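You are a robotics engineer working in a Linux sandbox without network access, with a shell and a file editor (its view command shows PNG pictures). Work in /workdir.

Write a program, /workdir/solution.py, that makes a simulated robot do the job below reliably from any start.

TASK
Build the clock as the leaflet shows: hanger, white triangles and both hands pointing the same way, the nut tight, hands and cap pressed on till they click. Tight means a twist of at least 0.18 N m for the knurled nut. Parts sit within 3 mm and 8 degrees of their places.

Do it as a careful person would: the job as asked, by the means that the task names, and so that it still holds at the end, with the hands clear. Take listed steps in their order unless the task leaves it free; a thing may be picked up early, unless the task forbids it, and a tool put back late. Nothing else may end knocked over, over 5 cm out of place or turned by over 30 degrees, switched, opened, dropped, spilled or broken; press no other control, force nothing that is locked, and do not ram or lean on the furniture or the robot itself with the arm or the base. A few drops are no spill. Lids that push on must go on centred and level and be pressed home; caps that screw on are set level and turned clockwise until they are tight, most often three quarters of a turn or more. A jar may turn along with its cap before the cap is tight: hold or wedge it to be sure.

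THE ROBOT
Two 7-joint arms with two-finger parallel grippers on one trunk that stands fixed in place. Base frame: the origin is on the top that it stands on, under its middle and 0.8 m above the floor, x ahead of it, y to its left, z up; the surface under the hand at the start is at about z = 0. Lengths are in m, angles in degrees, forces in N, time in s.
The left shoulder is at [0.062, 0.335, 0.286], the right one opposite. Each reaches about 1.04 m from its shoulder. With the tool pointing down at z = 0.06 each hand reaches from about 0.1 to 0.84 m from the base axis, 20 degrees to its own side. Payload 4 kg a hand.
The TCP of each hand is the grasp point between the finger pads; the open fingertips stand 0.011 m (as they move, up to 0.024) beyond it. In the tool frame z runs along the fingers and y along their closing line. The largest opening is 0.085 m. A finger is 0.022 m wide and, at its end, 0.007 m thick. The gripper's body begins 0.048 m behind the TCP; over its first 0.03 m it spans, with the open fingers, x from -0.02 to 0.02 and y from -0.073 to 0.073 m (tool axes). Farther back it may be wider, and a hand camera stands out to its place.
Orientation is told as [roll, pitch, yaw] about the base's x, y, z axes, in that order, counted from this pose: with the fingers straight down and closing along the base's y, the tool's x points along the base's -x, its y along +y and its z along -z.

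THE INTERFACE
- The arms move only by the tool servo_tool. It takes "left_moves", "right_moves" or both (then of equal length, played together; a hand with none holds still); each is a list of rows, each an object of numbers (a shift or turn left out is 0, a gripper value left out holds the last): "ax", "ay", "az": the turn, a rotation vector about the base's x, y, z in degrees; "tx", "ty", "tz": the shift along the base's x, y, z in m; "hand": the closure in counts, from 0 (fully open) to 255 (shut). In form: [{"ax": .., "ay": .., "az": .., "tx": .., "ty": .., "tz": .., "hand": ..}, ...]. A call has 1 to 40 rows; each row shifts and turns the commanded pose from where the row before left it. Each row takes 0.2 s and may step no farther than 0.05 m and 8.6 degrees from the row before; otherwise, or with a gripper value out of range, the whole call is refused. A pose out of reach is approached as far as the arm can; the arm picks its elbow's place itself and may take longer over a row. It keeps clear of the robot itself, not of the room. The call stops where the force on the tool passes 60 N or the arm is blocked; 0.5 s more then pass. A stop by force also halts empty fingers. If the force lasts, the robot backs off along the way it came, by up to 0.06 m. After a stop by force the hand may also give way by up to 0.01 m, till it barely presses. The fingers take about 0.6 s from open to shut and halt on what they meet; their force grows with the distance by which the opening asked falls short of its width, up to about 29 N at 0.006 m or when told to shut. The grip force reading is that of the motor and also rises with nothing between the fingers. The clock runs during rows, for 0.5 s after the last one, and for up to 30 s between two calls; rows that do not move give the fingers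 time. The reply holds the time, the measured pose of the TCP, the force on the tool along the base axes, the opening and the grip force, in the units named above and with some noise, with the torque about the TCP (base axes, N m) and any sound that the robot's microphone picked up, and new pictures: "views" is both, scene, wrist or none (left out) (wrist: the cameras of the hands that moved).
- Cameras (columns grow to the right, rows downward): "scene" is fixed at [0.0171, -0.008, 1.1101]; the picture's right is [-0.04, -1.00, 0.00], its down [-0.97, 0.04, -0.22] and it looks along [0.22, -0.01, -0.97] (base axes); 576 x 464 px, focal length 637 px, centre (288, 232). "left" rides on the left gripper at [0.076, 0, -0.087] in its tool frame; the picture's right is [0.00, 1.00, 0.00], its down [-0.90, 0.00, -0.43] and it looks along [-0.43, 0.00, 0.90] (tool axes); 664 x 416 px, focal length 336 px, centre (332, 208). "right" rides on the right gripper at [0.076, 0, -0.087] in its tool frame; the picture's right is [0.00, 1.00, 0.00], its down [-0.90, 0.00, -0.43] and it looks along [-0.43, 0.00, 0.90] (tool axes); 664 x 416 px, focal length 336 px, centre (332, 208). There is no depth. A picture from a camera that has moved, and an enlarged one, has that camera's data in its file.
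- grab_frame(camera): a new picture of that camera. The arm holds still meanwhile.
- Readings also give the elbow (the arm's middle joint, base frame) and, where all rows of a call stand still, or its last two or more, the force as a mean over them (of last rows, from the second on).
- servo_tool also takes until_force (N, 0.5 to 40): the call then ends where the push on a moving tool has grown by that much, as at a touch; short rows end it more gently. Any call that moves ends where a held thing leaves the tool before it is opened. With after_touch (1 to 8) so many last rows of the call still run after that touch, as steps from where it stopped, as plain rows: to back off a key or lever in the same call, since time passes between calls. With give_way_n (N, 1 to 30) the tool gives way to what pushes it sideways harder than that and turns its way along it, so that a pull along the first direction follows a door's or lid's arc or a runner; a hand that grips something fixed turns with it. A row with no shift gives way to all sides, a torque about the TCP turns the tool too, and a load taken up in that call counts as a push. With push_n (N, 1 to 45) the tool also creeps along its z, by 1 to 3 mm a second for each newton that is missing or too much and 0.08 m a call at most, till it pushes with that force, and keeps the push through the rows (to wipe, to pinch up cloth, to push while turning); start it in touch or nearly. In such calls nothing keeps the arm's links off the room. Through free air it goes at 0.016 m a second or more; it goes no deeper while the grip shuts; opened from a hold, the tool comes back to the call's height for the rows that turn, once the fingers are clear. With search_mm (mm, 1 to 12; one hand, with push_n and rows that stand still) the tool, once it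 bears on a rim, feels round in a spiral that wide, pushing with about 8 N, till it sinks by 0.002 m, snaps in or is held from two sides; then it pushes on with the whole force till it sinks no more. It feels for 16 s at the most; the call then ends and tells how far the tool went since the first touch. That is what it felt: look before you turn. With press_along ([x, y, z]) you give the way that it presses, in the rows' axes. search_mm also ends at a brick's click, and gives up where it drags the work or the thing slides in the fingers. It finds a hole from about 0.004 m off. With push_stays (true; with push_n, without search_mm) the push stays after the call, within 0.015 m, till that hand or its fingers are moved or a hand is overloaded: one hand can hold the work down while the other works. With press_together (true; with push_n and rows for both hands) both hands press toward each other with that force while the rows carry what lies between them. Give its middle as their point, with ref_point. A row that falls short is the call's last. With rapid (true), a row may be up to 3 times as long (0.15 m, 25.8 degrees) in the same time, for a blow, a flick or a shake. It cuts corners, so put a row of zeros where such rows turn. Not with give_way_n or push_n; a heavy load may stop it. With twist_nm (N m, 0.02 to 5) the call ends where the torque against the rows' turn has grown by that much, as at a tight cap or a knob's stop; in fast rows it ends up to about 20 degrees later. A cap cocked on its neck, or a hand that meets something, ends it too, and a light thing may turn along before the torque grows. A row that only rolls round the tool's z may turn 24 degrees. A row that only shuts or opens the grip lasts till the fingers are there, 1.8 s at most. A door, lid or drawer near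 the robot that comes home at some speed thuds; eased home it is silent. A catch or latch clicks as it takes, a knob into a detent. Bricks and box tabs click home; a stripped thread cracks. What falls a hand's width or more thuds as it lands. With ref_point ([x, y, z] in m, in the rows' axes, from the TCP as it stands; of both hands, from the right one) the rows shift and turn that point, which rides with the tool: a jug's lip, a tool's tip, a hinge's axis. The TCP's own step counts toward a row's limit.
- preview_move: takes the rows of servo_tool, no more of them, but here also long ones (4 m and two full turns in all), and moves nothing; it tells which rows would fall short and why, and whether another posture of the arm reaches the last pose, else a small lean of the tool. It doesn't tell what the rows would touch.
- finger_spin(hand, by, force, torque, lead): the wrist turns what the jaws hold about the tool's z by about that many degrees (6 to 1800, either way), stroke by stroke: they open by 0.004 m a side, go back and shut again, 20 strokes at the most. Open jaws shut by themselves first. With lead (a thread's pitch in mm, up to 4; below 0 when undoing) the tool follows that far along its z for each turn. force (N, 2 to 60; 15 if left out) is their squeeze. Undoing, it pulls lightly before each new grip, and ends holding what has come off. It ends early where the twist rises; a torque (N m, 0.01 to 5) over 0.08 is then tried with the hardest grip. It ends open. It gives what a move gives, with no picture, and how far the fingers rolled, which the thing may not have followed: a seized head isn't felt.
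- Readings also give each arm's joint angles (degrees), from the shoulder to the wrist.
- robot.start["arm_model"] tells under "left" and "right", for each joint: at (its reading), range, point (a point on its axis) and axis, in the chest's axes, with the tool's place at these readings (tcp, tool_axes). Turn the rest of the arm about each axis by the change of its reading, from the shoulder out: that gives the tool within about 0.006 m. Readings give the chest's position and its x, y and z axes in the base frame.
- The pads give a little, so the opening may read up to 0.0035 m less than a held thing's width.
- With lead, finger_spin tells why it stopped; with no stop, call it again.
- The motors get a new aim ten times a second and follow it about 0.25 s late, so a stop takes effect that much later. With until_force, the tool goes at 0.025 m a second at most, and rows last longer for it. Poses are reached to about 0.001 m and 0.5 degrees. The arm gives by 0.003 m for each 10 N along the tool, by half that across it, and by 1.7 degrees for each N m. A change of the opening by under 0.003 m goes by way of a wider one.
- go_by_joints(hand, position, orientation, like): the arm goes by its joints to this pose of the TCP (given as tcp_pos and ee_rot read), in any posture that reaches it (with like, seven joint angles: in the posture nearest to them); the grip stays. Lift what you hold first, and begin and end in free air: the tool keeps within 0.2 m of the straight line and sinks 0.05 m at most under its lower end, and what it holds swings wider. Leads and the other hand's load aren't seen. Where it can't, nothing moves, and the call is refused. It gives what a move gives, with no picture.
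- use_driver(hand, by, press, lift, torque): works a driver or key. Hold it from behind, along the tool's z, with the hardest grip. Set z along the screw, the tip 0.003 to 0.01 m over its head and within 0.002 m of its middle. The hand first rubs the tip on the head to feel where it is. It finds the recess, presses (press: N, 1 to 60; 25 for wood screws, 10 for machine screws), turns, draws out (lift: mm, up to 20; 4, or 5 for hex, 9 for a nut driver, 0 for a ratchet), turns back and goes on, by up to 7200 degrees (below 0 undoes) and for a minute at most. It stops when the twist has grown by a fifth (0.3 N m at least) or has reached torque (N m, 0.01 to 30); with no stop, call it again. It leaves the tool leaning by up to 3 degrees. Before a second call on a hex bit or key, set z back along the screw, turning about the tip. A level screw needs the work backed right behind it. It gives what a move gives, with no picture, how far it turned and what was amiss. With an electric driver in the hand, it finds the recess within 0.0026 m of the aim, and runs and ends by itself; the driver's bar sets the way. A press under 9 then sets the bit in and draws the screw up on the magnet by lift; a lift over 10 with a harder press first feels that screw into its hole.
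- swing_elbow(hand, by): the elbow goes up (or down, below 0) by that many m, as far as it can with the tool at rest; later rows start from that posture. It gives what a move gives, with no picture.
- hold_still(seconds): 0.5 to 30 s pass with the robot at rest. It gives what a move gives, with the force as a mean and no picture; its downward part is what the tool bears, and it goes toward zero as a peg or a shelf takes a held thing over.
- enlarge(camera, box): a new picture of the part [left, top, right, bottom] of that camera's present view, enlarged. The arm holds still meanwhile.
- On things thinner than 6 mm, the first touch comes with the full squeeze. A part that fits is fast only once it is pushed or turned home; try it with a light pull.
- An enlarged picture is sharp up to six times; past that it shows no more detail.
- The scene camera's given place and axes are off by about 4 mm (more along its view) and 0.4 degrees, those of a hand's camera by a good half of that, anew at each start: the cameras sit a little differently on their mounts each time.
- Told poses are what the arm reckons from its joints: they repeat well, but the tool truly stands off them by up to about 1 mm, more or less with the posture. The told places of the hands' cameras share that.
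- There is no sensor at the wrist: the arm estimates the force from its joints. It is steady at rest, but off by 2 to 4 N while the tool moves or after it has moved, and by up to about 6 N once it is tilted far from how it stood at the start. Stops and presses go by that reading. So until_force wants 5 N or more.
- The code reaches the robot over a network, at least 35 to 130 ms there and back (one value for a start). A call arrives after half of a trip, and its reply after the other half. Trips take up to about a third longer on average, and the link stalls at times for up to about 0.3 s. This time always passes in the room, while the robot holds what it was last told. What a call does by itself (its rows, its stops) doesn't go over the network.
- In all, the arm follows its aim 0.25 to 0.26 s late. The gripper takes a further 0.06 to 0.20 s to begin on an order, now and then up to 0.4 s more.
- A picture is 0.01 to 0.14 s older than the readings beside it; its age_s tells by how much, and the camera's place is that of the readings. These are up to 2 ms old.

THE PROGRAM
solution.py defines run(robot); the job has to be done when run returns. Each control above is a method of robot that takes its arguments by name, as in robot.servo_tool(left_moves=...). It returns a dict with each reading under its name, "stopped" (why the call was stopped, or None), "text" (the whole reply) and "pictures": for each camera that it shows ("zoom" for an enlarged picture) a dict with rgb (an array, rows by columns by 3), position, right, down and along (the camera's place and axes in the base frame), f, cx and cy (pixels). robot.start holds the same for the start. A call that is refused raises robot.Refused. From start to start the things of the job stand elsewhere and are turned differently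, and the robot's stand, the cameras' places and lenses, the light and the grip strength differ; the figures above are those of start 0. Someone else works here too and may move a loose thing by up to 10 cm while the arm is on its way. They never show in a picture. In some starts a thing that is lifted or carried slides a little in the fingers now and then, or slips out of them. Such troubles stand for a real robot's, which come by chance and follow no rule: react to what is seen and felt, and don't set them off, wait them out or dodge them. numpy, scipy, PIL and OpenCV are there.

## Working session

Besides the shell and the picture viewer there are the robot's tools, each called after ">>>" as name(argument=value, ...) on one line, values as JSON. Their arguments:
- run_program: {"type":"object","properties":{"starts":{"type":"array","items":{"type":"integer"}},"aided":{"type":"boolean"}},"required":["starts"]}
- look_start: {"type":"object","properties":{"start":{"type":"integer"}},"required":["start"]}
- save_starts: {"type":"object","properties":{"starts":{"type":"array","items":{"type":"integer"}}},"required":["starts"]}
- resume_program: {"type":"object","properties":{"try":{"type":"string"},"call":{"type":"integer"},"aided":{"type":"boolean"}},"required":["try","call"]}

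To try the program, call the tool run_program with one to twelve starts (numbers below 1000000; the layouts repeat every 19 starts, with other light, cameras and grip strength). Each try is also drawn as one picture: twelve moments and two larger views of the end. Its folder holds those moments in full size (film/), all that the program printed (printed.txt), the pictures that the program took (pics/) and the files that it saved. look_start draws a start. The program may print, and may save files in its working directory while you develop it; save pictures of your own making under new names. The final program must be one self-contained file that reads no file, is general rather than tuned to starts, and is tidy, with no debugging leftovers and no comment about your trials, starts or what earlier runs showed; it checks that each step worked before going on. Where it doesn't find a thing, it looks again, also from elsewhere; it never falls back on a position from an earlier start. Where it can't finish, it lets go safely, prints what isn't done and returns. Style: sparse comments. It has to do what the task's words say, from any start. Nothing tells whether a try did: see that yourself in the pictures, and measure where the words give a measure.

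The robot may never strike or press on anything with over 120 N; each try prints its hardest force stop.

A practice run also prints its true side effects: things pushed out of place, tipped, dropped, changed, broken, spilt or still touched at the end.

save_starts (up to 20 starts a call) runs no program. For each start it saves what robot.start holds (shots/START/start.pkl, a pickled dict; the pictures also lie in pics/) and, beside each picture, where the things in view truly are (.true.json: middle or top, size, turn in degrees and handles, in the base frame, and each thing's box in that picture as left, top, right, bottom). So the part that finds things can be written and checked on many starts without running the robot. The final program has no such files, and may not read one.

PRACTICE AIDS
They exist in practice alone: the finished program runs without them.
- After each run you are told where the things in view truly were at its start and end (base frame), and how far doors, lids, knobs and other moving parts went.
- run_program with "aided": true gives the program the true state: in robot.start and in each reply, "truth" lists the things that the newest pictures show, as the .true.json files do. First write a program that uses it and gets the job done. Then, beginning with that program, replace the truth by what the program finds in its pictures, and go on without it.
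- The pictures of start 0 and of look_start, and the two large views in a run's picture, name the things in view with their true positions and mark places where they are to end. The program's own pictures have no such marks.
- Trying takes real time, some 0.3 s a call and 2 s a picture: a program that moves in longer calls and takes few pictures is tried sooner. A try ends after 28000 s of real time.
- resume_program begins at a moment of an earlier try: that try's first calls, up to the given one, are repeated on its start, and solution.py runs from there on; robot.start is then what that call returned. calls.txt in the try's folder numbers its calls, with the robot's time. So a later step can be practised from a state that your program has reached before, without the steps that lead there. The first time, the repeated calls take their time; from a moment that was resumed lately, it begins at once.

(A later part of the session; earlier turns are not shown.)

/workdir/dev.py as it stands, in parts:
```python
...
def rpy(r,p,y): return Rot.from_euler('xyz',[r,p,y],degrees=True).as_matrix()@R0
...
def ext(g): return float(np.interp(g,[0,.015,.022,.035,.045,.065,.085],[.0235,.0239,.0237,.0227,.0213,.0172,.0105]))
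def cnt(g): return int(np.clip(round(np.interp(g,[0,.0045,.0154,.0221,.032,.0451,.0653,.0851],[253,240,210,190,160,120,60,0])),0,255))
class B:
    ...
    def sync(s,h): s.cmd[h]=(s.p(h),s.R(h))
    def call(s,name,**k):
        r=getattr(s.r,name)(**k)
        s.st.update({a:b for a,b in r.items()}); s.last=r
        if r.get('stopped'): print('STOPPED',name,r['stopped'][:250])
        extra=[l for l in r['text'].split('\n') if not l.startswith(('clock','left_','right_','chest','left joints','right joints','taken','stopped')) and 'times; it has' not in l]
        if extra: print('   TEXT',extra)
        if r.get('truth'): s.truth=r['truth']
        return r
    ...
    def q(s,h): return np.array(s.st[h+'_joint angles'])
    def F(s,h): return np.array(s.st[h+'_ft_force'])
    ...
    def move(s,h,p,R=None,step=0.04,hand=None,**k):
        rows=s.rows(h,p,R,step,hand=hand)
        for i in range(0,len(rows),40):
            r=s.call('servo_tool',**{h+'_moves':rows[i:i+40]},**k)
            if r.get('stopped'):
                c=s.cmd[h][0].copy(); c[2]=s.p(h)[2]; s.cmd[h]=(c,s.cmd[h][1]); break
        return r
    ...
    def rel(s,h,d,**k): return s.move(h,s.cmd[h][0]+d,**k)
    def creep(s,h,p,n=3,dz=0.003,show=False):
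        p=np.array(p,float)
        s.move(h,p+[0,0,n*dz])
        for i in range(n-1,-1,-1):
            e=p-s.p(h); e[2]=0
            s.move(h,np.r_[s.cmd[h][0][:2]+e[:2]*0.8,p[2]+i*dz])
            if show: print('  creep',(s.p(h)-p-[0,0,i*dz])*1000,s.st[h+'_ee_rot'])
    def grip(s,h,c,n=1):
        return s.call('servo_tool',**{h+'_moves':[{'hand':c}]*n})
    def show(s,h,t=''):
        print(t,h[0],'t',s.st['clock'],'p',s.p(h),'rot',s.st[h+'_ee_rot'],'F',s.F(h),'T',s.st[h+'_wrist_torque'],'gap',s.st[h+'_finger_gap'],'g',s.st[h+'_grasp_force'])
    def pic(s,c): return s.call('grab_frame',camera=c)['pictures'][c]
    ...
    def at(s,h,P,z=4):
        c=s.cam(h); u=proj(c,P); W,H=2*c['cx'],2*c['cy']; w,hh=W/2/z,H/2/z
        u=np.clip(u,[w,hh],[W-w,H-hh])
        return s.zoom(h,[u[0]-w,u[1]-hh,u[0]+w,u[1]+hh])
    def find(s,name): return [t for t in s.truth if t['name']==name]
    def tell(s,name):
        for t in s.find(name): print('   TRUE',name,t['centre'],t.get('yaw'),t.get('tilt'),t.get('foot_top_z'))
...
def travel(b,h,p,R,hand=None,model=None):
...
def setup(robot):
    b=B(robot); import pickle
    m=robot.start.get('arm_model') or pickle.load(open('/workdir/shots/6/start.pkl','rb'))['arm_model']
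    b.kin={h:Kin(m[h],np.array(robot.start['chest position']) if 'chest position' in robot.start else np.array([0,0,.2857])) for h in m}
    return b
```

View /workdir/v/a.png

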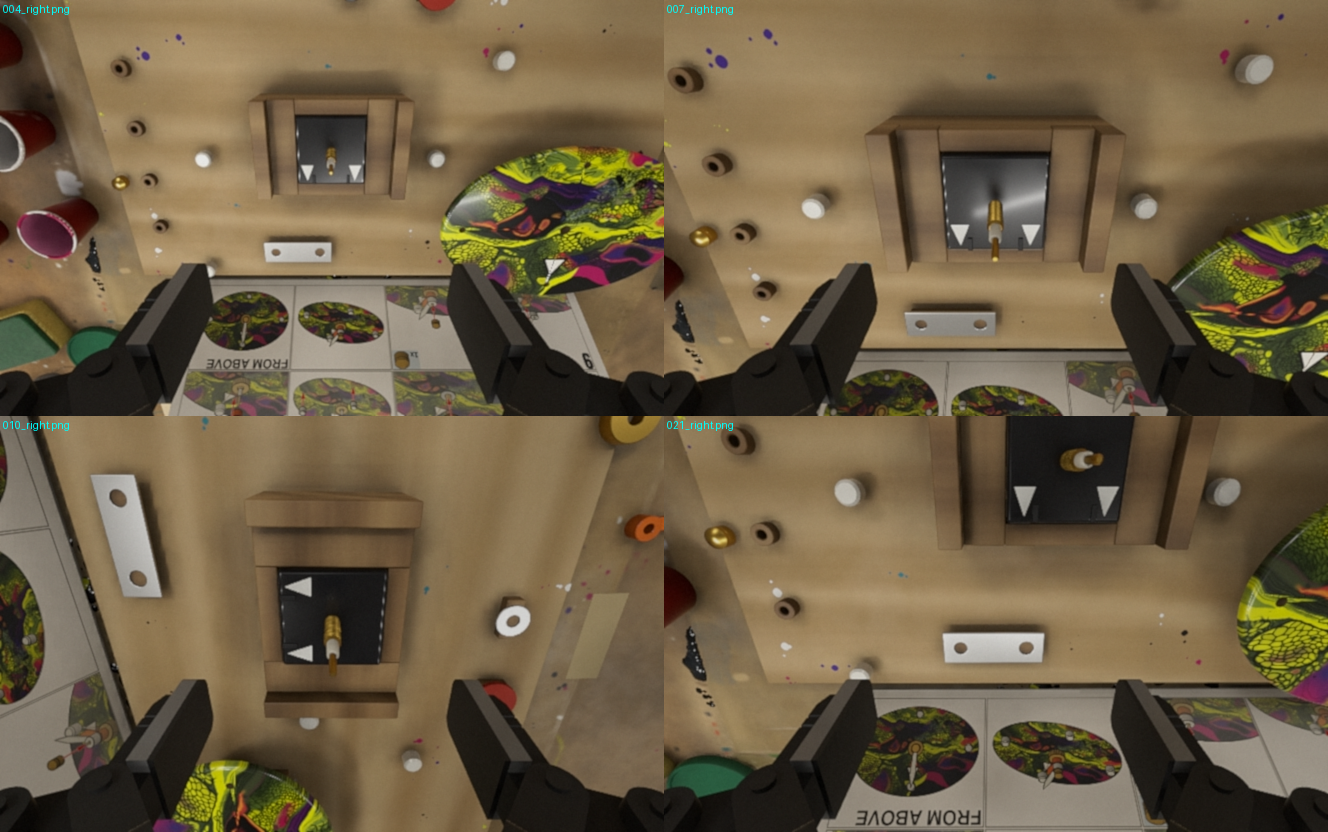

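```bash
cd /workdir
cat > solution.py <<'EOF'
import sys,os,time
sys.path.insert(0,'/workdir')
from dev import *
def run(robot):
    b=setup(robot)
    M=np.array([0.335,-0.01,0])
    lam=np.radians(45); g=0
    R=Rot.from_rotvec([-lam,0,0]).as_matrix()@rpy(0,0,-90)
    T=M+[0,.062,.065]
    p=T-ext(g)*R[:,2]-.011*R[:,0]
    h='left'
    b.move(h,p+[0,.06,.06],R,hand=245); b.move(h,p+[0,0,.006]); b.pic(h); b.show(h)
    b.move(h,p+[0,0,-.006],step=.003,until_force=6); b.show(h,'touch'); print((b.p(h)-p)*1000)
    for i in range(2):
        b.rel(h,[0,0,-.001]); b.call('hold_still',seconds=.5); b.show(h,'press'); print((b.p(h)-p)*1000)
    b.pic(h); b.tell('poured clock face'); b.tell('clock movement');print(b.q('left'))
    h='right'
    def stroke():
        b.call('servo_tool',right_moves=[dict(az=-22,tz=-.00006)]*10,twist_nm=.25); b.show(h,'turned')
        a=b.st['right_ee_rot'][2]
        b.call('servo_tool',right_moves=[dict(hand=cnt(.034))]+[dict(az=(115-a)/10)]*10+[dict(hand=cnt(.021))]); b.show(h,'regrip')
        b.pic('left'); b.tell('knurled nut'); b.tell('poured clock face'); b.show('left')
    for i in range(4): stroke()
    for tw,st in ((.15,4),(.2,4),(.25,4),(.25,4),(.3,4),(.3,4),(.35,4),(.35,4),(.4,4),(.4,4),(.5,4)):
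        b.grip(h,255); b.show(h,'grip')
        b.call('servo_tool',right_moves=[dict(az=-st)]*(15 if tw>.2 else 25),twist_nm=tw); b.show(h,'tw %g'%tw)
        b.pic('left'); b.tell('knurled nut'); b.tell('poured clock face'); b.tell('clock movement')
        a=b.st['right_ee_rot'][2]
        b.call('servo_tool',right_moves=[dict(hand=cnt(.034))]+[dict(az=(115-a)/5)]*5); b.show(h,'back')
    b.sync(h); b.rel(h,[0,0,.08]); b.rel('left',[0,0,.02]); b.pic('left'); b.tell('knurled nut'); b.tell('poured clock face'); b.tell('clock movement')
    b.rel('left',[0,.1,.2])
EOF
```

```text
(no output)
```

>>> resume_program(try="011_start6", call=157, aided=true)

```text
start 6: the program ran to its end; ended at 334 s after 69 calls; force stops 0; side effects: none; picture: runs/015_start6/film.png
truly, at the start (base frame, m): clock hanger middle [0.453, -0.045, 0.018], turned 0.0 degrees; rubber washer middle [0.217, 0.07, 0.019], turned -90.0 degrees; poured clock face middle [0.4, 0.19, 0.062], turned -90.0 degrees; steel washer middle [0.217, 0.005, 0.018], turned -90.0 degrees; hour stud middle [0.474, -0.141, 0.017], turned -20.0 degrees; hour stud middle [0.351, -0.126, 0.017], turned 14.0 degrees; hour stud middle [0.269, 0.13, 0.017], turned 97.0 degrees; hour stud middle [0.351, 0.086, 0.017], turned -78.0 degrees; knurled nut middle [0.182, -0.11, 0.014], turned 151.0 degrees; hour hand middle [0.129, -0.055, 0.005], turned 99.0 degrees; minute hand middle [0.146, 0.201, 0.005], turned -125.0 degrees; centre cap middle [0.377, -0.213, 0.015], turned -4.0 degrees; clock leaflet middle [0.595, 0.05, 0.133], turned -90.0 degrees; clock kit board middle [0.335, 0.04, 0.03], turned -90.0 degrees; clock movement middle [0.335, -0.01, 0.07], turned -90.0 degrees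; cup of magenta paint middle [0.416, -0.272, 0.024], turned -90.0 degrees
truly, at the end (base frame, m): poured clock face middle [0.335, -0.011, 0.062], turned -101.0 degrees; steel washer middle [0.334, -0.01, 0.066], turned -10.0 degrees; hour stud middle [0.474, -0.141, 0.017], turned -20.0 degrees; hour stud middle [0.351, -0.126, 0.017], turned 14.0 degrees; hour stud middle [0.269, 0.13, 0.017], turned 97.0 degrees; hour stud middle [0.249, -0.121, 0.017], turned -138.0 degrees; knurled nut middle [0.335, -0.01, 0.071], turned 36.0 degrees; hour hand middle [0.129, -0.055, 0.005], turned 99.0 degrees; minute hand middle [0.146, 0.201, 0.005], turned -125.0 degrees; centre cap middle [0.377, -0.213, 0.015], turned -4.0 degrees; clock movement middle [0.335, -0.01, 0.07], turned -91.0 degrees; clock kit board middle [0.335, 0.04, 0.03], turned -90.0 degrees; clock leaflet middle [0.595, 0.05, 0.133], turned -90.0 degrees; cup of magenta paint middle [0.416, -0.272, 0.024], turned -90.0 degrees; cup of white paint middle [0.328, -0.286, 0.024], turned -50.0 degrees; spare paint cup middle [0.257, -0.289, 0.024], turned -90.0 degrees
truly, parts that move: blower switch slides from 0 (shut) to 9 (open) mm: 0 at the start, 0 to 0 on the way, 0 at the end
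1 p [ 0.3343 -0.0091  0.0879] rot [-0.2, 0.0, 106.3] F [-0.8  0.6  0.5] T [0.06, 0.22, 0.15] gap 0.024 g 20.9
   TRUE knurled nut [0.335, -0.01, 0.071] 40.0 0 [0.066, 0.075]
   TRUE poured clock face [0.335, -0.011, 0.062] -101.0 0 [0.058, 0.065]
   TRUE clock movement [0.335, -0.01, 0.07] -91.0 0 [0.037, 0.103]
back r t 308.2 p [ 0.3348 -0.0092  0.0885] rot [-0.3, -0.1, 114.9] F [-0.9  1.3 -0.7] T [0.12, -0.21, -0.01] gap 0.0339 g 0.0
grip r t 309.4 p [ 0.3342 -0.0093  0.0879] rot [-0.2, 0.0, 114.7] F [-0.4  0.8 -0.7] T [0.04, 0.16, -0.01] gap 0.024 g 20.6
STOPPED servo_tool stopped in row 4 (right hand): the torque grew by the amount asked; the commanded pose is now the measured one
tw 0.4 r t 310.8 p [ 0.3344 -0.0093  0.0879] rot [-0.1, 0.1, 105.5] F [ 0.8  0.9 -0.7] T [-0.01, 0.12, 0.06] gap 0.024 g 21.1
   TRUE knurled nut [0.335, -0.01, 0.071] 40.0 0 [0.066, 0.075]
   TRUE poured clock face [0.335, -0.011, 0.062] -100.0 0 [0.058, 0.065]
   TRUE clock movement [0.335, -0.01, 0.07] -91.0 0 [0.037, 0.103]
back r t 312.8 p [ 0.3344 -0.0088  0.0877] rot [-0.1, 0.1, 114.6] F [-0.7  0.5 -1. ] T [0.03, -0.04, -0.02] gap 0.0339 g 0.0
grip r t 313.9 p [ 0.3347 -0.0093  0.0878] rot [-0.1, 0.2, 114.6] F [-1.1  0.2 -0.9] T [0.1, -0.05, 0.07] gap 0.0243 g 20.8
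tw 0.4 r t 318.2 p [ 0.3348 -0.0096  0.0879] rot [-0.4, 0.1, 55.2] F [ 1.8 -0.9 -0.2] T [-0.08, 0.03, 0.26] gap 0.024 g 20.7
   TRUE knurled nut [0.335, -0.01, 0.071] 36.0 0 [0.066, 0.075]
   TRUE poured clock face [0.335, -0.011, 0.062] -101.0 0 [0.058, 0.065]
   TRUE clock movement [0.335, -0.01, 0.07] -91.0 0 [0.037, 0.103]
back r t 321.1 p [ 0.3341 -0.0095  0.0876] rot [0.2, 0.0, 114.6] F [0.1 0.2 0. ] T [0.1, -0.08, 0.04] gap 0.0333 g 0.1
grip r t 322.2 p [ 0.3346 -0.0094  0.0879] rot [-0.2, 0.0, 114.6] F [-1.3  0.6  0.5] T [0.18, 0.01, 0.11] gap 0.025 g 20.9
tw 0.5 r t 326.2 p [ 0.3345 -0.0101  0.0877] rot [-0.3, 0.1, 55.1] F [ 1.2 -1.9  1.4] T [0.11, -0.14, 0.2] gap 0.024 g 20.4
   TRUE knurled nut [0.335, -0.01, 0.071] 35.0 0 [0.066, 0.075]
   TRUE poured clock face [0.335, -0.011, 0.062] -102.0 0 [0.058, 0.065]
   TRUE clock movement [0.335, -0.01, 0.07] -91.0 0 [0.037, 0.103]
back r t 329.1 p [ 0.3349 -0.0092  0.088 ] rot [-0.2, 0.0, 114.6] F [-0.8  0.6 -0.4] T [0.03, -0.12, 0.16] gap 0.0346 g 0.0
   TRUE knurled nut [0.335, -0.01, 0.071] 36.0 0 [0.066, 0.075]
   TRUE poured clock face [0.335, -0.011, 0.062] -101.0 0 [0.059, 0.065]
   TRUE clock movement [0.335, -0.01, 0.07] -91.0 0 [0.037, 0.103]
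```

```bash
cd /workdir; cat runs/015_start6/printed.txt
```

```text
 l t 207.4 p [0.3344 0.0615 0.0962] rot [-0.2, -44.9, -89.9] F [-2.2 -1.1  0.1] T [0.24, -0.25, -0.05] gap 0.0032 g 0.0
STOPPED servo_tool stopped in row 5 (left hand): the force on the tool changed by as much as was asked; the commanded pose now lies on the row's line, as far along as the tool got
touch l t 209.1 p [0.3347 0.0617 0.0892] rot [-0.2, -44.9, -89.9] F [-2.3 -0.3  1.2] T [0.19, -0.13, -0.15] gap 0.0032 g 0.1
[-0.3     0.8612 -0.1952]
press l t 211.0 p [0.3345 0.0615 0.0892] rot [-0.1, -45.0, -90.0] F [-2.6 -0.7  3.8] T [0.41, -0.12, -0.05] gap 0.0026 g 0.1
[-0.5     0.6612 -0.1952]
press l t 213.0 p [0.3344 0.0616 0.089 ] rot [-0.1, -45.2, -90.0] F [-2.9 -0.1  6.2] T [0.15, 0.0, 0.01] gap 0.0 g 11.3
[-0.6     0.7612 -0.3952]
   TRUE poured clock face [0.335, -0.011, 0.062] -94.0 1 [0.058, 0.066]
   TRUE clock movement [0.334, -0.01, 0.07] -90.0 0 [0.037, 0.103]
[-11.1  41.7 -28.6 137.6 -98.8  26.1  -1.9]
turned r t 216.6 p [ 0.3345 -0.0101  0.0917] rot [0.0, 0.2, -105.3] F [ 1.   0.7 -0.8] T [-0.02, -0.01, 0.0] gap 0.0237 g 8.6
regrip r t 222.8 p [ 0.3341 -0.0099  0.0918] rot [0.2, -0.1, 115.4] F [ 0.  -0.1  1. ] T [0.15, 0.14, 0.13] gap 0.0243 g 10.3
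   TRUE knurled nut [0.334, -0.01, 0.074] -172.0 0 [0.069, 0.078]
   TRUE poured clock face [0.335, -0.011, 0.062] -94.0 1 [0.058, 0.066]
 l t 222.8 p [0.3344 0.0616 0.089 ] rot [-0.1, -45.2, -90.0] F [-1.3  0.   4.9] T [-0.04, -0.03, -0.15] gap 0.0 g 11.3
turned r t 226.3 p [ 0.3343 -0.0098  0.0901] rot [0.0, 0.3, -104.8] F [ 1.8  0.2 -0.8] T [-0.08, 0.01, 0.05] gap 0.0237 g 9.2
regrip r t 232.5 p [ 0.3346 -0.0105  0.0903] rot [0.0, 0.1, 114.9] F [-0.9 -0.4 -1.1] T [0.2, -0.08, 0.04] gap 0.0237 g 8.9
   TRUE knurled nut [0.335, -0.01, 0.073] -42.0 0 [0.068, 0.077]
   TRUE poured clock face [0.335, -0.011, 0.062] -94.0 1 [0.058, 0.067]
 l t 232.5 p [0.3344 0.0615 0.089 ] rot [-0.1, -45.2, -90.0] F [-1.8  0.4  5. ] T [-0.11, -0.19, 0.01] gap 0.0 g 11.2
turned r t 236.1 p [ 0.3345 -0.0094  0.0897] rot [0.1, 0.2, -104.8] F [ 2.1  0.8 -0.5] T [0.1, -0.04, 0.12] gap 0.0237 g 8.9
regrip r t 242.0 p [ 0.3341 -0.0105  0.0894] rot [-0.1, 0.3, 115.1] F [ 1.2 -0.2 -0.6] T [0.1, 0.11, 0.03] gap 0.0243 g 9.9
   TRUE knurled nut [0.334, -0.01, 0.072] 98.0 0 [0.067, 0.076]
   TRUE poured clock face [0.334, -0.011, 0.062] -94.0 1 [0.058, 0.067]
 l t 242.0 p [0.3344 0.0614 0.089 ] rot [0.0, -45.2, -90.0] F [-2.3  1.1  4.8] T [-0.13, -0.3, 0.04] gap 0.0 g 11.3
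turned r t 246.0 p [ 0.3343 -0.0099  0.089 ] rot [0.0, 0.3, -105.4] F [-0.3  0.  -0.3] T [0.02, 0.01, 0.03] gap 0.0237 g 8.4
regrip r t 251.9 p [ 0.3346 -0.0106  0.0885] rot [0.2, -0.1, 114.5] F [-0.9  0.1 -0.4] T [0.0, 0.01, 0.0] gap 0.0237 g 8.9
   TRUE knurled nut [0.334, -0.01, 0.071] -132.0 0 [0.067, 0.076]
   TRUE poured clock face [0.334, -0.011, 0.062] -95.0 1 [0.058, 0.066]
 l t 251.9 p [0.3345 0.0612 0.089 ] rot [0.0, -45.2, -90.0] F [-1.8  0.4  4.7] T [-0.08, -0.1, -0.19] gap 0.0 g 10.7
grip r t 253.0 p [ 0.3348 -0.0106  0.0886] rot [0.2, -0.1, 114.4] F [-0.5  0.1 -0.5] T [0.03, -0.08, 0.0] gap 0.0237 g 19.9
STOPPED servo_tool stopped in row 13 (right hand): the torque grew by the amount asked; the commanded pose is now the measured one
tw 0.15 r t 257.4 p [ 0.3344 -0.0105  0.0886] rot [0.0, 0.1, 67.0] F [-0.3 -0.4 -0.6] T [0.25, -0.05, 0.02] gap 0.0237 g 19.8
   TRUE knurled nut [0.335, -0.01, 0.071] -179.0 0 [0.067, 0.076]
   TRUE poured clock face [0.334, -0.011, 0.062] -94.0 0 [0.058, 0.066]
   TRUE clock movement [0.335, -0.01, 0.07] -90.0 0 [0.037, 0.103]
back r t 260.3 p [ 0.3339 -0.0103  0.0887] rot [0.2, 0.0, 115.2] F [-0.5  0.2  0.2] T [-0.07, 0.01, -0.04] gap 0.0339 g 0.0
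grip r t 261.3 p [ 0.3341 -0.0101  0.0887] rot [0.1, 0.1, 115.2] F [1.3 0.8 0.9] T [0.08, 0.0, 0.13] gap 0.0237 g 20.7
STOPPED servo_tool stopped in row 24 (left hand): the held thing left the tool; the commanded pose is now the measured one
tw 0.2 r t 267.2 p [ 0.3346 -0.0103  0.0882] rot [0.1, 0.0, 23.0] F [-0.7  0.4 -0.1] T [0.13, -0.11, 0.15] gap 0.0237 g 20.8
   TRUE knurled nut [0.335, -0.01, 0.071] 92.0 0 [0.066, 0.075]
   TRUE poured clock face [0.334, -0.011, 0.062] -97.0 0 [0.059, 0.065]
   TRUE clock movement [0.335, -0.01, 0.07] -91.0 0 [0.037, 0.103]
back r t 271.5 p [ 0.3341 -0.0102  0.0883] rot [0.0, -0.1, 115.2] F [ 0.4 -0.4 -0.3] T [0.29, 0.11, -0.1] gap 0.0339 g 0.0
grip r t 272.7 p [ 0.3342 -0.0102  0.0883] rot [-0.1, -0.1, 115.2] F [ 1.1  0.  -0.2] T [0.1, 0.15, 0.05] gap 0.0237 g 20.8
STOPPED servo_tool stopped in row 3 (right hand): the torque grew by the amount asked; the commanded pose is now the measured one
tw 0.25 r t 273.9 p [ 0.3349 -0.0104  0.0881] rot [0.0, -0.2, 108.8] F [ 0.1  0.  -0.4] T [0.11, -0.01, 0.02] gap 0.0237 g 20.7
   TRUE knurled nut [0.335, -0.011, 0.071] 88.0 0 [0.066, 0.075]
   TRUE poured clock face [0.335, -0.011, 0.062] -96.0 0 [0.058, 0.065]
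   TRUE clock movement [0.335, -0.011, 0.07] -90.0 0 [0.037, 0.103]
back r t 276.4 p [ 0.3347 -0.0101  0.0878] rot [-0.1, -0.2, 115.2] F [ 0.4  0.2 -0.1] T [0.1, 0.11, 0.04] gap 0.0339 g 0.1
grip r t 277.4 p [ 0.3345 -0.01    0.0879] rot [-0.1, -0.2, 115.1] F [-0.2 -0.6 -0.2] T [0.25, 0.15, -0.08] gap 0.024 g 20.7
STOPPED servo_tool stopped in row 4 (right hand): the torque grew by the amount asked; the commanded pose is now the measured one
tw 0.25 r t 278.7 p [ 0.3347 -0.01    0.0878] rot [-0.2, 0.0, 106.2] F [ 0.7 -1.4 -0.1] T [0.22, -0.01, 0.16] gap 0.0237 g 20.2
   TRUE knurled nut [0.335, -0.01, 0.071] 84.0 0 [0.066, 0.075]
   TRUE poured clock face [0.335, -0.011, 0.062] -96.0 0 [0.059, 0.065]
   TRUE clock movement [0.335, -0.01, 0.07] -89.0 0 [0.037, 0.103]
back r t 280.8 p [ 0.3341 -0.0097  0.0873] rot [-0.1, -0.1, 115.0] F [-0.4 -0.3 -0.3] T [0.14, -0.05, 0.14] gap 0.0339 g 0.2
grip r t 282.8 p [ 0.3344 -0.0098  0.0878] rot [-0.2, 0.0, 114.9] F [ 1.3 -2.2  0.2] T [0.16, -0.04, -0.03] gap 0.025 g 20.7
STOPPED servo_tool stopped in row 5 (right hand): the torque grew by the amount asked; the commanded pose is now the measured one
tw 0.3 r t 284.6 p [ 0.3338 -0.0092  0.0878] rot [-0.3, 0.0, 99.6] F [0.8 1.1 0.1] T [0.03, 0.16, -0.04] gap 0.0237 g 20.4
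   TRUE knurled nut [0.334, -0.011, 0.071] 78.0 0 [0.066, 0.075]
   TRUE poured clock face [0.334, -0.011, 0.062] -96.0 0 [0.058, 0.065]
   TRUE clock movement [0.334, -0.011, 0.07] -90.0 0 [0.037, 0.103]
back r t 286.6 p [ 0.334  -0.0095  0.0874] rot [-0.2, 0.0, 115.1] F [ 0.   0.5 -0.5] T [0.11, 0.04, 0.2] gap 0.0339 g 0.0
grip r t 287.8 p [ 0.3338 -0.0094  0.0881] rot [-0.3, 0.1, 115.0] F [ 0.3 -0.2 -0.6] T [0.21, 0.12, 0.13] gap 0.0253 g 21.2
STOPPED servo_tool stopped in row 13 (right hand): the torque grew by the amount asked; the commanded pose is now the measured one
tw 0.3 r t 292.6 p [ 0.3349 -0.0087  0.0878] rot [-0.3, -0.1, 67.7] F [0.1 0.2 0.1] T [0.26, 0.15, 0.04] gap 0.024 g 20.9
   TRUE knurled nut [0.334, -0.01, 0.071] 48.0 0 [0.066, 0.075]
   TRUE poured clock face [0.334, -0.011, 0.062] -100.0 0 [0.058, 0.065]
   TRUE clock movement [0.334, -0.01, 0.07] -90.0 0 [0.037, 0.103]
back r t 295.7 p [ 0.3354 -0.0083  0.0878] rot [-0.2, -0.4, 115.1] F [-0.3  0.9  0.5] T [0.06, 0.14, 0.03] gap 0.0339 g 0.0
grip r t 296.7 p [ 0.3346 -0.0085  0.0878] rot [-0.1, -0.3, 115.2] F [-2.3 -1.4  1.3] T [0.16, 0.01, 0.15] gap 0.0237 g 20.7
tw 0.35 r t 301.1 p [ 0.3349 -0.0094  0.0876] rot [-0.3, 0.1, 55.3] F [-0.5  0.  -0.3] T [0.12, 0.09, 0.36] gap 0.025 g 20.9
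   TRUE knurled nut [0.335, -0.01, 0.071] 41.0 0 [0.066, 0.075]
   TRUE poured clock face [0.335, -0.011, 0.062] -101.0 0 [0.058, 0.065]
   TRUE clock movement [0.335, -0.01, 0.07] -91.0 0 [0.037, 0.103]
back r t 303.8 p [ 0.3346 -0.0089  0.0873] rot [-0.1, -0.4, 114.5] F [-0.6 -0.7  0.5] T [0.37, -0.06, 0.01] gap 0.0339 g 0.1
grip r t 304.8 p [ 0.3343 -0.0092  0.088 ] rot [0.0, -0.3, 114.4] F [-1.9 -0.6  0.7] T [0.1, 0.0, -0.03] gap 0.024 g 20.4
STOPPED servo_tool stopped in row 4 (right hand): the torque grew by the amount asked; the commanded pose is now the measured one
tw 0.35 r t 306.1 p [ 0.3343 -0.0091  0.0879] rot [-0.2, 0.0, 106.3] F [-0.8  0.6  0.5] T [0.06, 0.22, 0.15] gap 0.024 g 20.9
   TRUE knurled nut [0.335, -0.01, 0.071] 40.0 0 [0.066, 0.075]
   TRUE poured clock face [0.335, -0.011, 0.062] -101.0 0 [0.058, 0.065]
   TRUE clock movement [0.335, -0.01, 0.07] -91.0 0 [0.037, 0.103]
back r t 308.2 p [ 0.3348 -0.0092  0.0885] rot [-0.3, -0.1, 114.9] F [-0.9  1.3 -0.7] T [0.12, -0.21, -0.01] gap 0.0339 g 0.0
grip r t 309.4 p [ 0.3342 -0.0093  0.0879] rot [-0.2, 0.0, 114.7] F [-0.4  0.8 -0.7] T [0.04, 0.16, -0.01] gap 0.024 g 20.6
STOPPED servo_tool stopped in row 4 (right hand): the torque grew by the amount asked; the commanded pose is now the measured one
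tw 0.4 r t 310.8 p [ 0.3344 -0.0093  0.0879] rot [-0.1, 0.1, 105.5] F [ 0.8  0.9 -0.7] T [-0.01, 0.12, 0.06] gap 0.024 g 21.1
   TRUE knurled nut [0.335, -0.01, 0.071] 40.0 0 [0.066, 0.075]
   TRUE poured clock face [0.335, -0.011, 0.062] -100.0 0 [0.058, 0.065]
   TRUE clock movement [0.335, -0.01, 0.07] -91.0 0 [0.037, 0.103]
back r t 312.8 p [ 0.3344 -0.0088  0.0877] rot [-0.1, 0.1, 114.6] F [-0.7  0.5 -1. ] T [0.03, -0.04, -0.02] gap 0.0339 g 0.0
grip r t 313.9 p [ 0.3347 -0.0093  0.0878] rot [-0.1, 0.2, 114.6] F [-1.1  0.2 -0.9] T [0.1, -0.05, 0.07] gap 0.0243 g 20.8
tw 0.4 r t 318.2 p [ 0.3348 -0.0096  0.0879] rot [-0.4, 0.1, 55.2] F [ 1.8 -0.9 -0.2] T [-0.08, 0.03, 0.26] gap 0.024 g 20.7
   TRUE knurled nut [0.335, -0.01, 0.071] 36.0 0 [0.066, 0.075]
   TRUE poured clock face [0.335, -0.011, 0.062] -101.0 0 [0.058, 0.065]
   TRUE clock movement [0.335, -0.01, 0.07] -91.0 0 [0.037, 0.103]
back r t 321.1 p [ 0.3341 -0.0095  0.0876] rot [0.2, 0.0, 114.6] F [0.1 0.2 0. ] T [0.1, -0.08, 0.04] gap 0.0333 g 0.1
grip r t 322.2 p [ 0.3346 -0.0094  0.0879] rot [-0.2, 0.0, 114.6] F [-1.3  0.6  0.5] T [0.18, 0.01, 0.11] gap 0.025 g 20.9
tw 0.5 r t 326.2 p [ 0.3345 -0.0101  0.0877] rot [-0.3, 0.1, 55.1] F [ 1.2 -1.9  1.4] T [0.11, -0.14, 0.2] gap 0.024 g 20.4
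   TRUE knurled nut [0.335, -0.01, 0.071] 35.0 0 [0.066, 0.075]
   TRUE poured clock face [0.335, -0.011, 0.062] -102.0 0 [0.058, 0.065]
   TRUE clock movement [0.335, -0.01, 0.07] -91.0 0 [0.037, 0.103]
back r t 329.1 p [ 0.3349 -0.0092  0.088 ] rot [-0.2, 0.0, 114.6] F [-0.8  0.6 -0.4] T [0.03, -0.12, 0.16] gap 0.0346 g 0.0
   TRUE knurled nut [0.335, -0.01, 0.071] 36.0 0 [0.066, 0.075]
   TRUE poured clock face [0.335, -0.011, 0.062] -101.0 0 [0.059, 0.065]
   TRUE clock movement [0.335, -0.01, 0.07] -91.0 0 [0.037, 0.103]
```

```bash
cd /workdir
tail -2 runs/015_start6/calls.txt
cat > solution.py <<'EOF'
import sys,os,time
sys.path.insert(0,'/workdir')
from dev import *
def run(robot):
    b=setup(robot)
    M=np.array([0.3348,-0.010,0])
    b.move('left',[.3,.45,.3],rpy(0,0,-90))
    h='right'
    b.rel(h,[0,0,.05])
    b.call('go_by_joints',hand=h,position=[.3,-.1,.2],orientation=[0,0,0],like=[30,20,0,110,0,50,120]); b.sync(h)
    e=ext(.014)
    def insert(name,z0,zend):
        b.creep(h,M+[0,0,z0+e],show=True); b.at(h,M+[0,0,z0],5); b.tell(name)
        b.move(h,b.cmd[h][0]*[1,1,0]+[0,0,zend+e],step=.005,until_force=6); b.show(h,'down'); print('tips',b.p(h)[2]-e); b.at(h,b.p(h)+[0,0,-e],5); b.tell(name)
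        for i in range(8):
            b.rel(h,[0,0,-.001]); b.show(h,'step'); print('tips',b.p(h)[2]-e)
            if b.F(h)[2]>22: break
        b.at(h,b.p(h)+[0,0,-e],5); b.tell(name)
        b.call('servo_tool',right_moves=[{}]*2,push_n=25,search_mm=3); b.show(h,'search'); print('tips',b.p(h)[2]-e); b.at(h,b.p(h)+[0,0,-e],5); b.tell(name)
        b.sync(h); b.rel(h,[0,0,.002]); b.show(h,'ease'); b.grip(h,cnt(.026)); b.rel(h,[0,0,.06]); b.at(h,M+[0,0,.09],4); b.tell(name); b.sync(h); b.rel(h,[0,0,.04])
    for name,P,yaw,d,L,top in (('hour hand',[.129,-.055],99,.015,.046,.089),('minute hand',[.146,.201],-125,.015,.068,.103)):
        u=np.array([-np.sin(np.radians(yaw)),np.cos(np.radians(yaw)),0]); hub=np.r_[P,0]-u*(L/2-d/2)
        ty=(yaw+90+180)%360-180
        if ty>90 or ty<-90: ty=ty-180*np.sign(ty); fl=180
        else: fl=0
        travel(b,h,hub+[0.03,0,.2],rpy(0,0,ty),hand=cnt(.026)); b.move(h,hub+[0,0,.08]); b.at(h,hub,3); b.tell(name)
        b.creep(h,hub+[0,0,.002+e]); b.at(h,hub+[0,0,.005],3); b.grip(h,255); b.show(h,name); b.rel(h,[0.02,0,.15]); b.at(h,b.p(h)+[0,0,-e],3); b.tell(name)
        travel(b,h,M+[0,0,.13+e],rpy(0,0,fl)); b.at(h,M+[0,0,.12],3)
        insert(name,.108,.07)
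    name='centre cap'; P=[.377,-.213]
    travel(b,h,P+[.15],rpy(0,0,-90+180),hand=cnt(.022)); b.at(h,P+[.015],2); b.tell(name); P=b.find(name)[0]['centre'][:2]
    b.move(h,P+[.1]); b.creep(h,P+[.0115+e]); b.at(h,P+[.015],6); b.grip(h,255); b.show(h,name); b.rel(h,[0,0,.13]); b.at(h,b.p(h)+[0,0,-e],6)
    travel(b,h,M+[0,0,.13+e],rpy(0,0,0)); b.at(h,M+[0,0,.12],3)
    insert(name,.109,.09)
    b.tell('minute hand'); b.tell('hour hand')
EOF
```

```text
225 331.4 s grab_frame
226 333.5 s servo_tool
```

>>> resume_program(try="015_start6", call=226, aided=true)

```text
start 6: the program ran to its end; ended at 471 s after 111 calls; force stops 0; side effects: none; picture: runs/016_start6/film.png
truly, at the start (base frame, m): clock hanger middle [0.453, -0.045, 0.018], turned 0.0 degrees; rubber washer middle [0.217, 0.07, 0.019], turned -90.0 degrees; poured clock face middle [0.4, 0.19, 0.062], turned -90.0 degrees; steel washer middle [0.217, 0.005, 0.018], turned -90.0 degrees; hour stud middle [0.474, -0.141, 0.017], turned -20.0 degrees; hour stud middle [0.351, -0.126, 0.017], turned 14.0 degrees; hour stud middle [0.269, 0.13, 0.017], turned 97.0 degrees; hour stud middle [0.351, 0.086, 0.017], turned -78.0 degrees; knurled nut middle [0.182, -0.11, 0.014], turned 151.0 degrees; hour hand middle [0.129, -0.055, 0.005], turned 99.0 degrees; minute hand middle [0.146, 0.201, 0.005], turned -125.0 degrees; centre cap middle [0.377, -0.213, 0.015], turned -4.0 degrees; clock leaflet middle [0.595, 0.05, 0.133], turned -90.0 degrees; clock kit board middle [0.335, 0.04, 0.03], turned -90.0 degrees; clock movement middle [0.335, -0.01, 0.07], turned -90.0 degrees; cup of magenta paint middle [0.416, -0.272, 0.024], turned -90.0 degrees
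truly, at the end (base frame, m): poured clock face middle [0.33, -0.009, 0.062], turned -100.0 degrees; steel washer middle [0.329, -0.008, 0.066], turned -9.0 degrees; hour stud middle [0.47, -0.141, 0.017], turned -20.0 degrees; hour stud middle [0.347, -0.125, 0.017], turned 14.0 degrees; hour stud middle [0.266, 0.132, 0.017], turned 97.0 degrees; hour stud middle [0.245, -0.12, 0.017], turned -138.0 degrees; knurled nut middle [0.33, -0.008, 0.071], turned 37.0 degrees; hour hand middle [0.345, -0.008, 0.082], turned -89.0 degrees; minute hand middle [0.146, 0.201, 0.005], turned -125.0 degrees; centre cap middle [0.362, -0.006, 0.086], turned -82.0 degrees; clock movement middle [0.33, -0.008, 0.07], turned -90.0 degrees; clock kit board middle [0.331, 0.041, 0.03], turned -90.0 degrees; wet coaster middle [0.295, 0.505, 0.063], turned 110.0 degrees; yoghurt pot middle [0.295, 0.505, 0.03], turned 30.0 degrees; clock leaflet middle [0.595, 0.05, 0.133], turned -90.0 degrees; wet coaster middle [0.285, 0.635, 0.063], turned 70.0 degrees
truly, parts that move: blower switch slides from 0 (shut) to 9 (open) mm: 0 at the start, 0 to 0 on the way, 0 at the end
    1.4267] [-0.3, 0.1, -0.3]
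   TRUE centre cap [0.334, -0.01, 0.114] -95.0 0 [0.109, 0.12]
STOPPED servo_tool stopped in row 4 (right hand): the force on the tool changed by as much as was asked; the commanded pose now lies on the row's line, as far along as the tool got
down r t 456.0 p [ 0.3344 -0.0097  0.1275] rot [-0.3, 0.1, -0.3] F [ 0.3 -0.5 -0.6] T [0.27, 0.0, 0.14] gap 0.0128 g 20.0
tips 0.10362666666666667
   TRUE centre cap [0.335, -0.01, 0.108] -101.0 37 [0.1, 0.117]
step r t 456.9 p [ 0.3346 -0.0095  0.1262] rot [-0.3, 0.1, -0.3] F [ 0.3 -0.5 -0.6] T [0.23, 0.15, 0.11] gap 0.0128 g 20.3
tips 0.10232666666666668
step r t 457.9 p [ 0.3346 -0.0099  0.1251] rot [-0.3, 0.1, -0.3] F [ 0.2 -0.8 -0.2] T [0.21, -0.01, 0.03] gap 0.0128 g 20.8
tips 0.10122666666666666
step r t 458.7 p [ 0.3348 -0.0097  0.1247] rot [-0.3, 0.1, -0.3] F [ 0.2 -0.7  1.2] T [0.28, -0.09, -0.04] gap 0.0128 g 20.5
tips 0.10082666666666668
step r t 459.5 p [ 0.335  -0.0094  0.1245] rot [-0.3, 0.1, -0.3] F [ 0.2 -0.9  2.3] T [0.33, -0.04, -0.08] gap 0.0128 g 21.0
tips 0.10062666666666667
step r t 460.3 p [ 0.3352 -0.0092  0.1239] rot [-0.2, 0.1, -0.3] F [ 0.8 -0.8  4.8] T [0.23, -0.15, 0.08] gap 0.0125 g 21.0
tips 0.10002666666666667
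step r t 461.1 p [ 0.3353 -0.0092  0.1237] rot [-0.2, 0.0, -0.3] F [ 1.  -0.2  4.7] T [0.27, -0.14, 0.1] gap 0.0125 g 21.0
tips 0.09982666666666667
step r t 461.9 p [ 0.3355 -0.009   0.1231] rot [-0.1, 0.0, -0.3] F [ 0.5 -0.8  6.1] T [0.25, -0.02, 0.06] gap 0.0125 g 21.2
tips 0.09922666666666667
step r t 462.7 p [ 0.3355 -0.0089  0.1221] rot [-0.1, 0.0, -0.3] F [ 0.4 -1.1  6.6] T [0.24, -0.02, 0.14] gap 0.0128 g 20.3
tips 0.09822666666666667
   TRUE centre cap [0.337, -0.009, 0.104] -104.0 50 [0.094, 0.114]
STOPPED servo_tool stopped in row 2 (right hand): it sank and bears again, or is held from two sides; the commanded pose is now the measured one
   TEXT ['the right tool went since the first touch: [0.0021, -0.0011, -0.0114]']
search r t 467.3 p [ 0.3379 -0.01    0.1108] rot [0.0, 0.2, -0.1] F [-0.2 -1.2  3.3] T [0.12, 0.13, -0.01] gap 0.0128 g 21.3
tips 0.08692666666666667
   TRUE centre cap [0.339, -0.01, 0.095] -98.0 68 [0.085, 0.105]
ease r t 468.2 p [ 0.338  -0.0094  0.1118] rot [0.1, 0.2, -0.1] F [ 0.2 -0.1  0.4] T [0.17, 0.05, 0.1] gap 0.0128 g 20.6
   TRUE centre cap [0.362, -0.006, 0.086] -82.0 85 [0.077, 0.094]
   TRUE minute hand [0.146, 0.201, 0.005] -125.0 0 [0.0, 0.01]
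   TRUE hour hand [0.345, -0.008, 0.082] -89.0 0 [0.078, 0.087]
```

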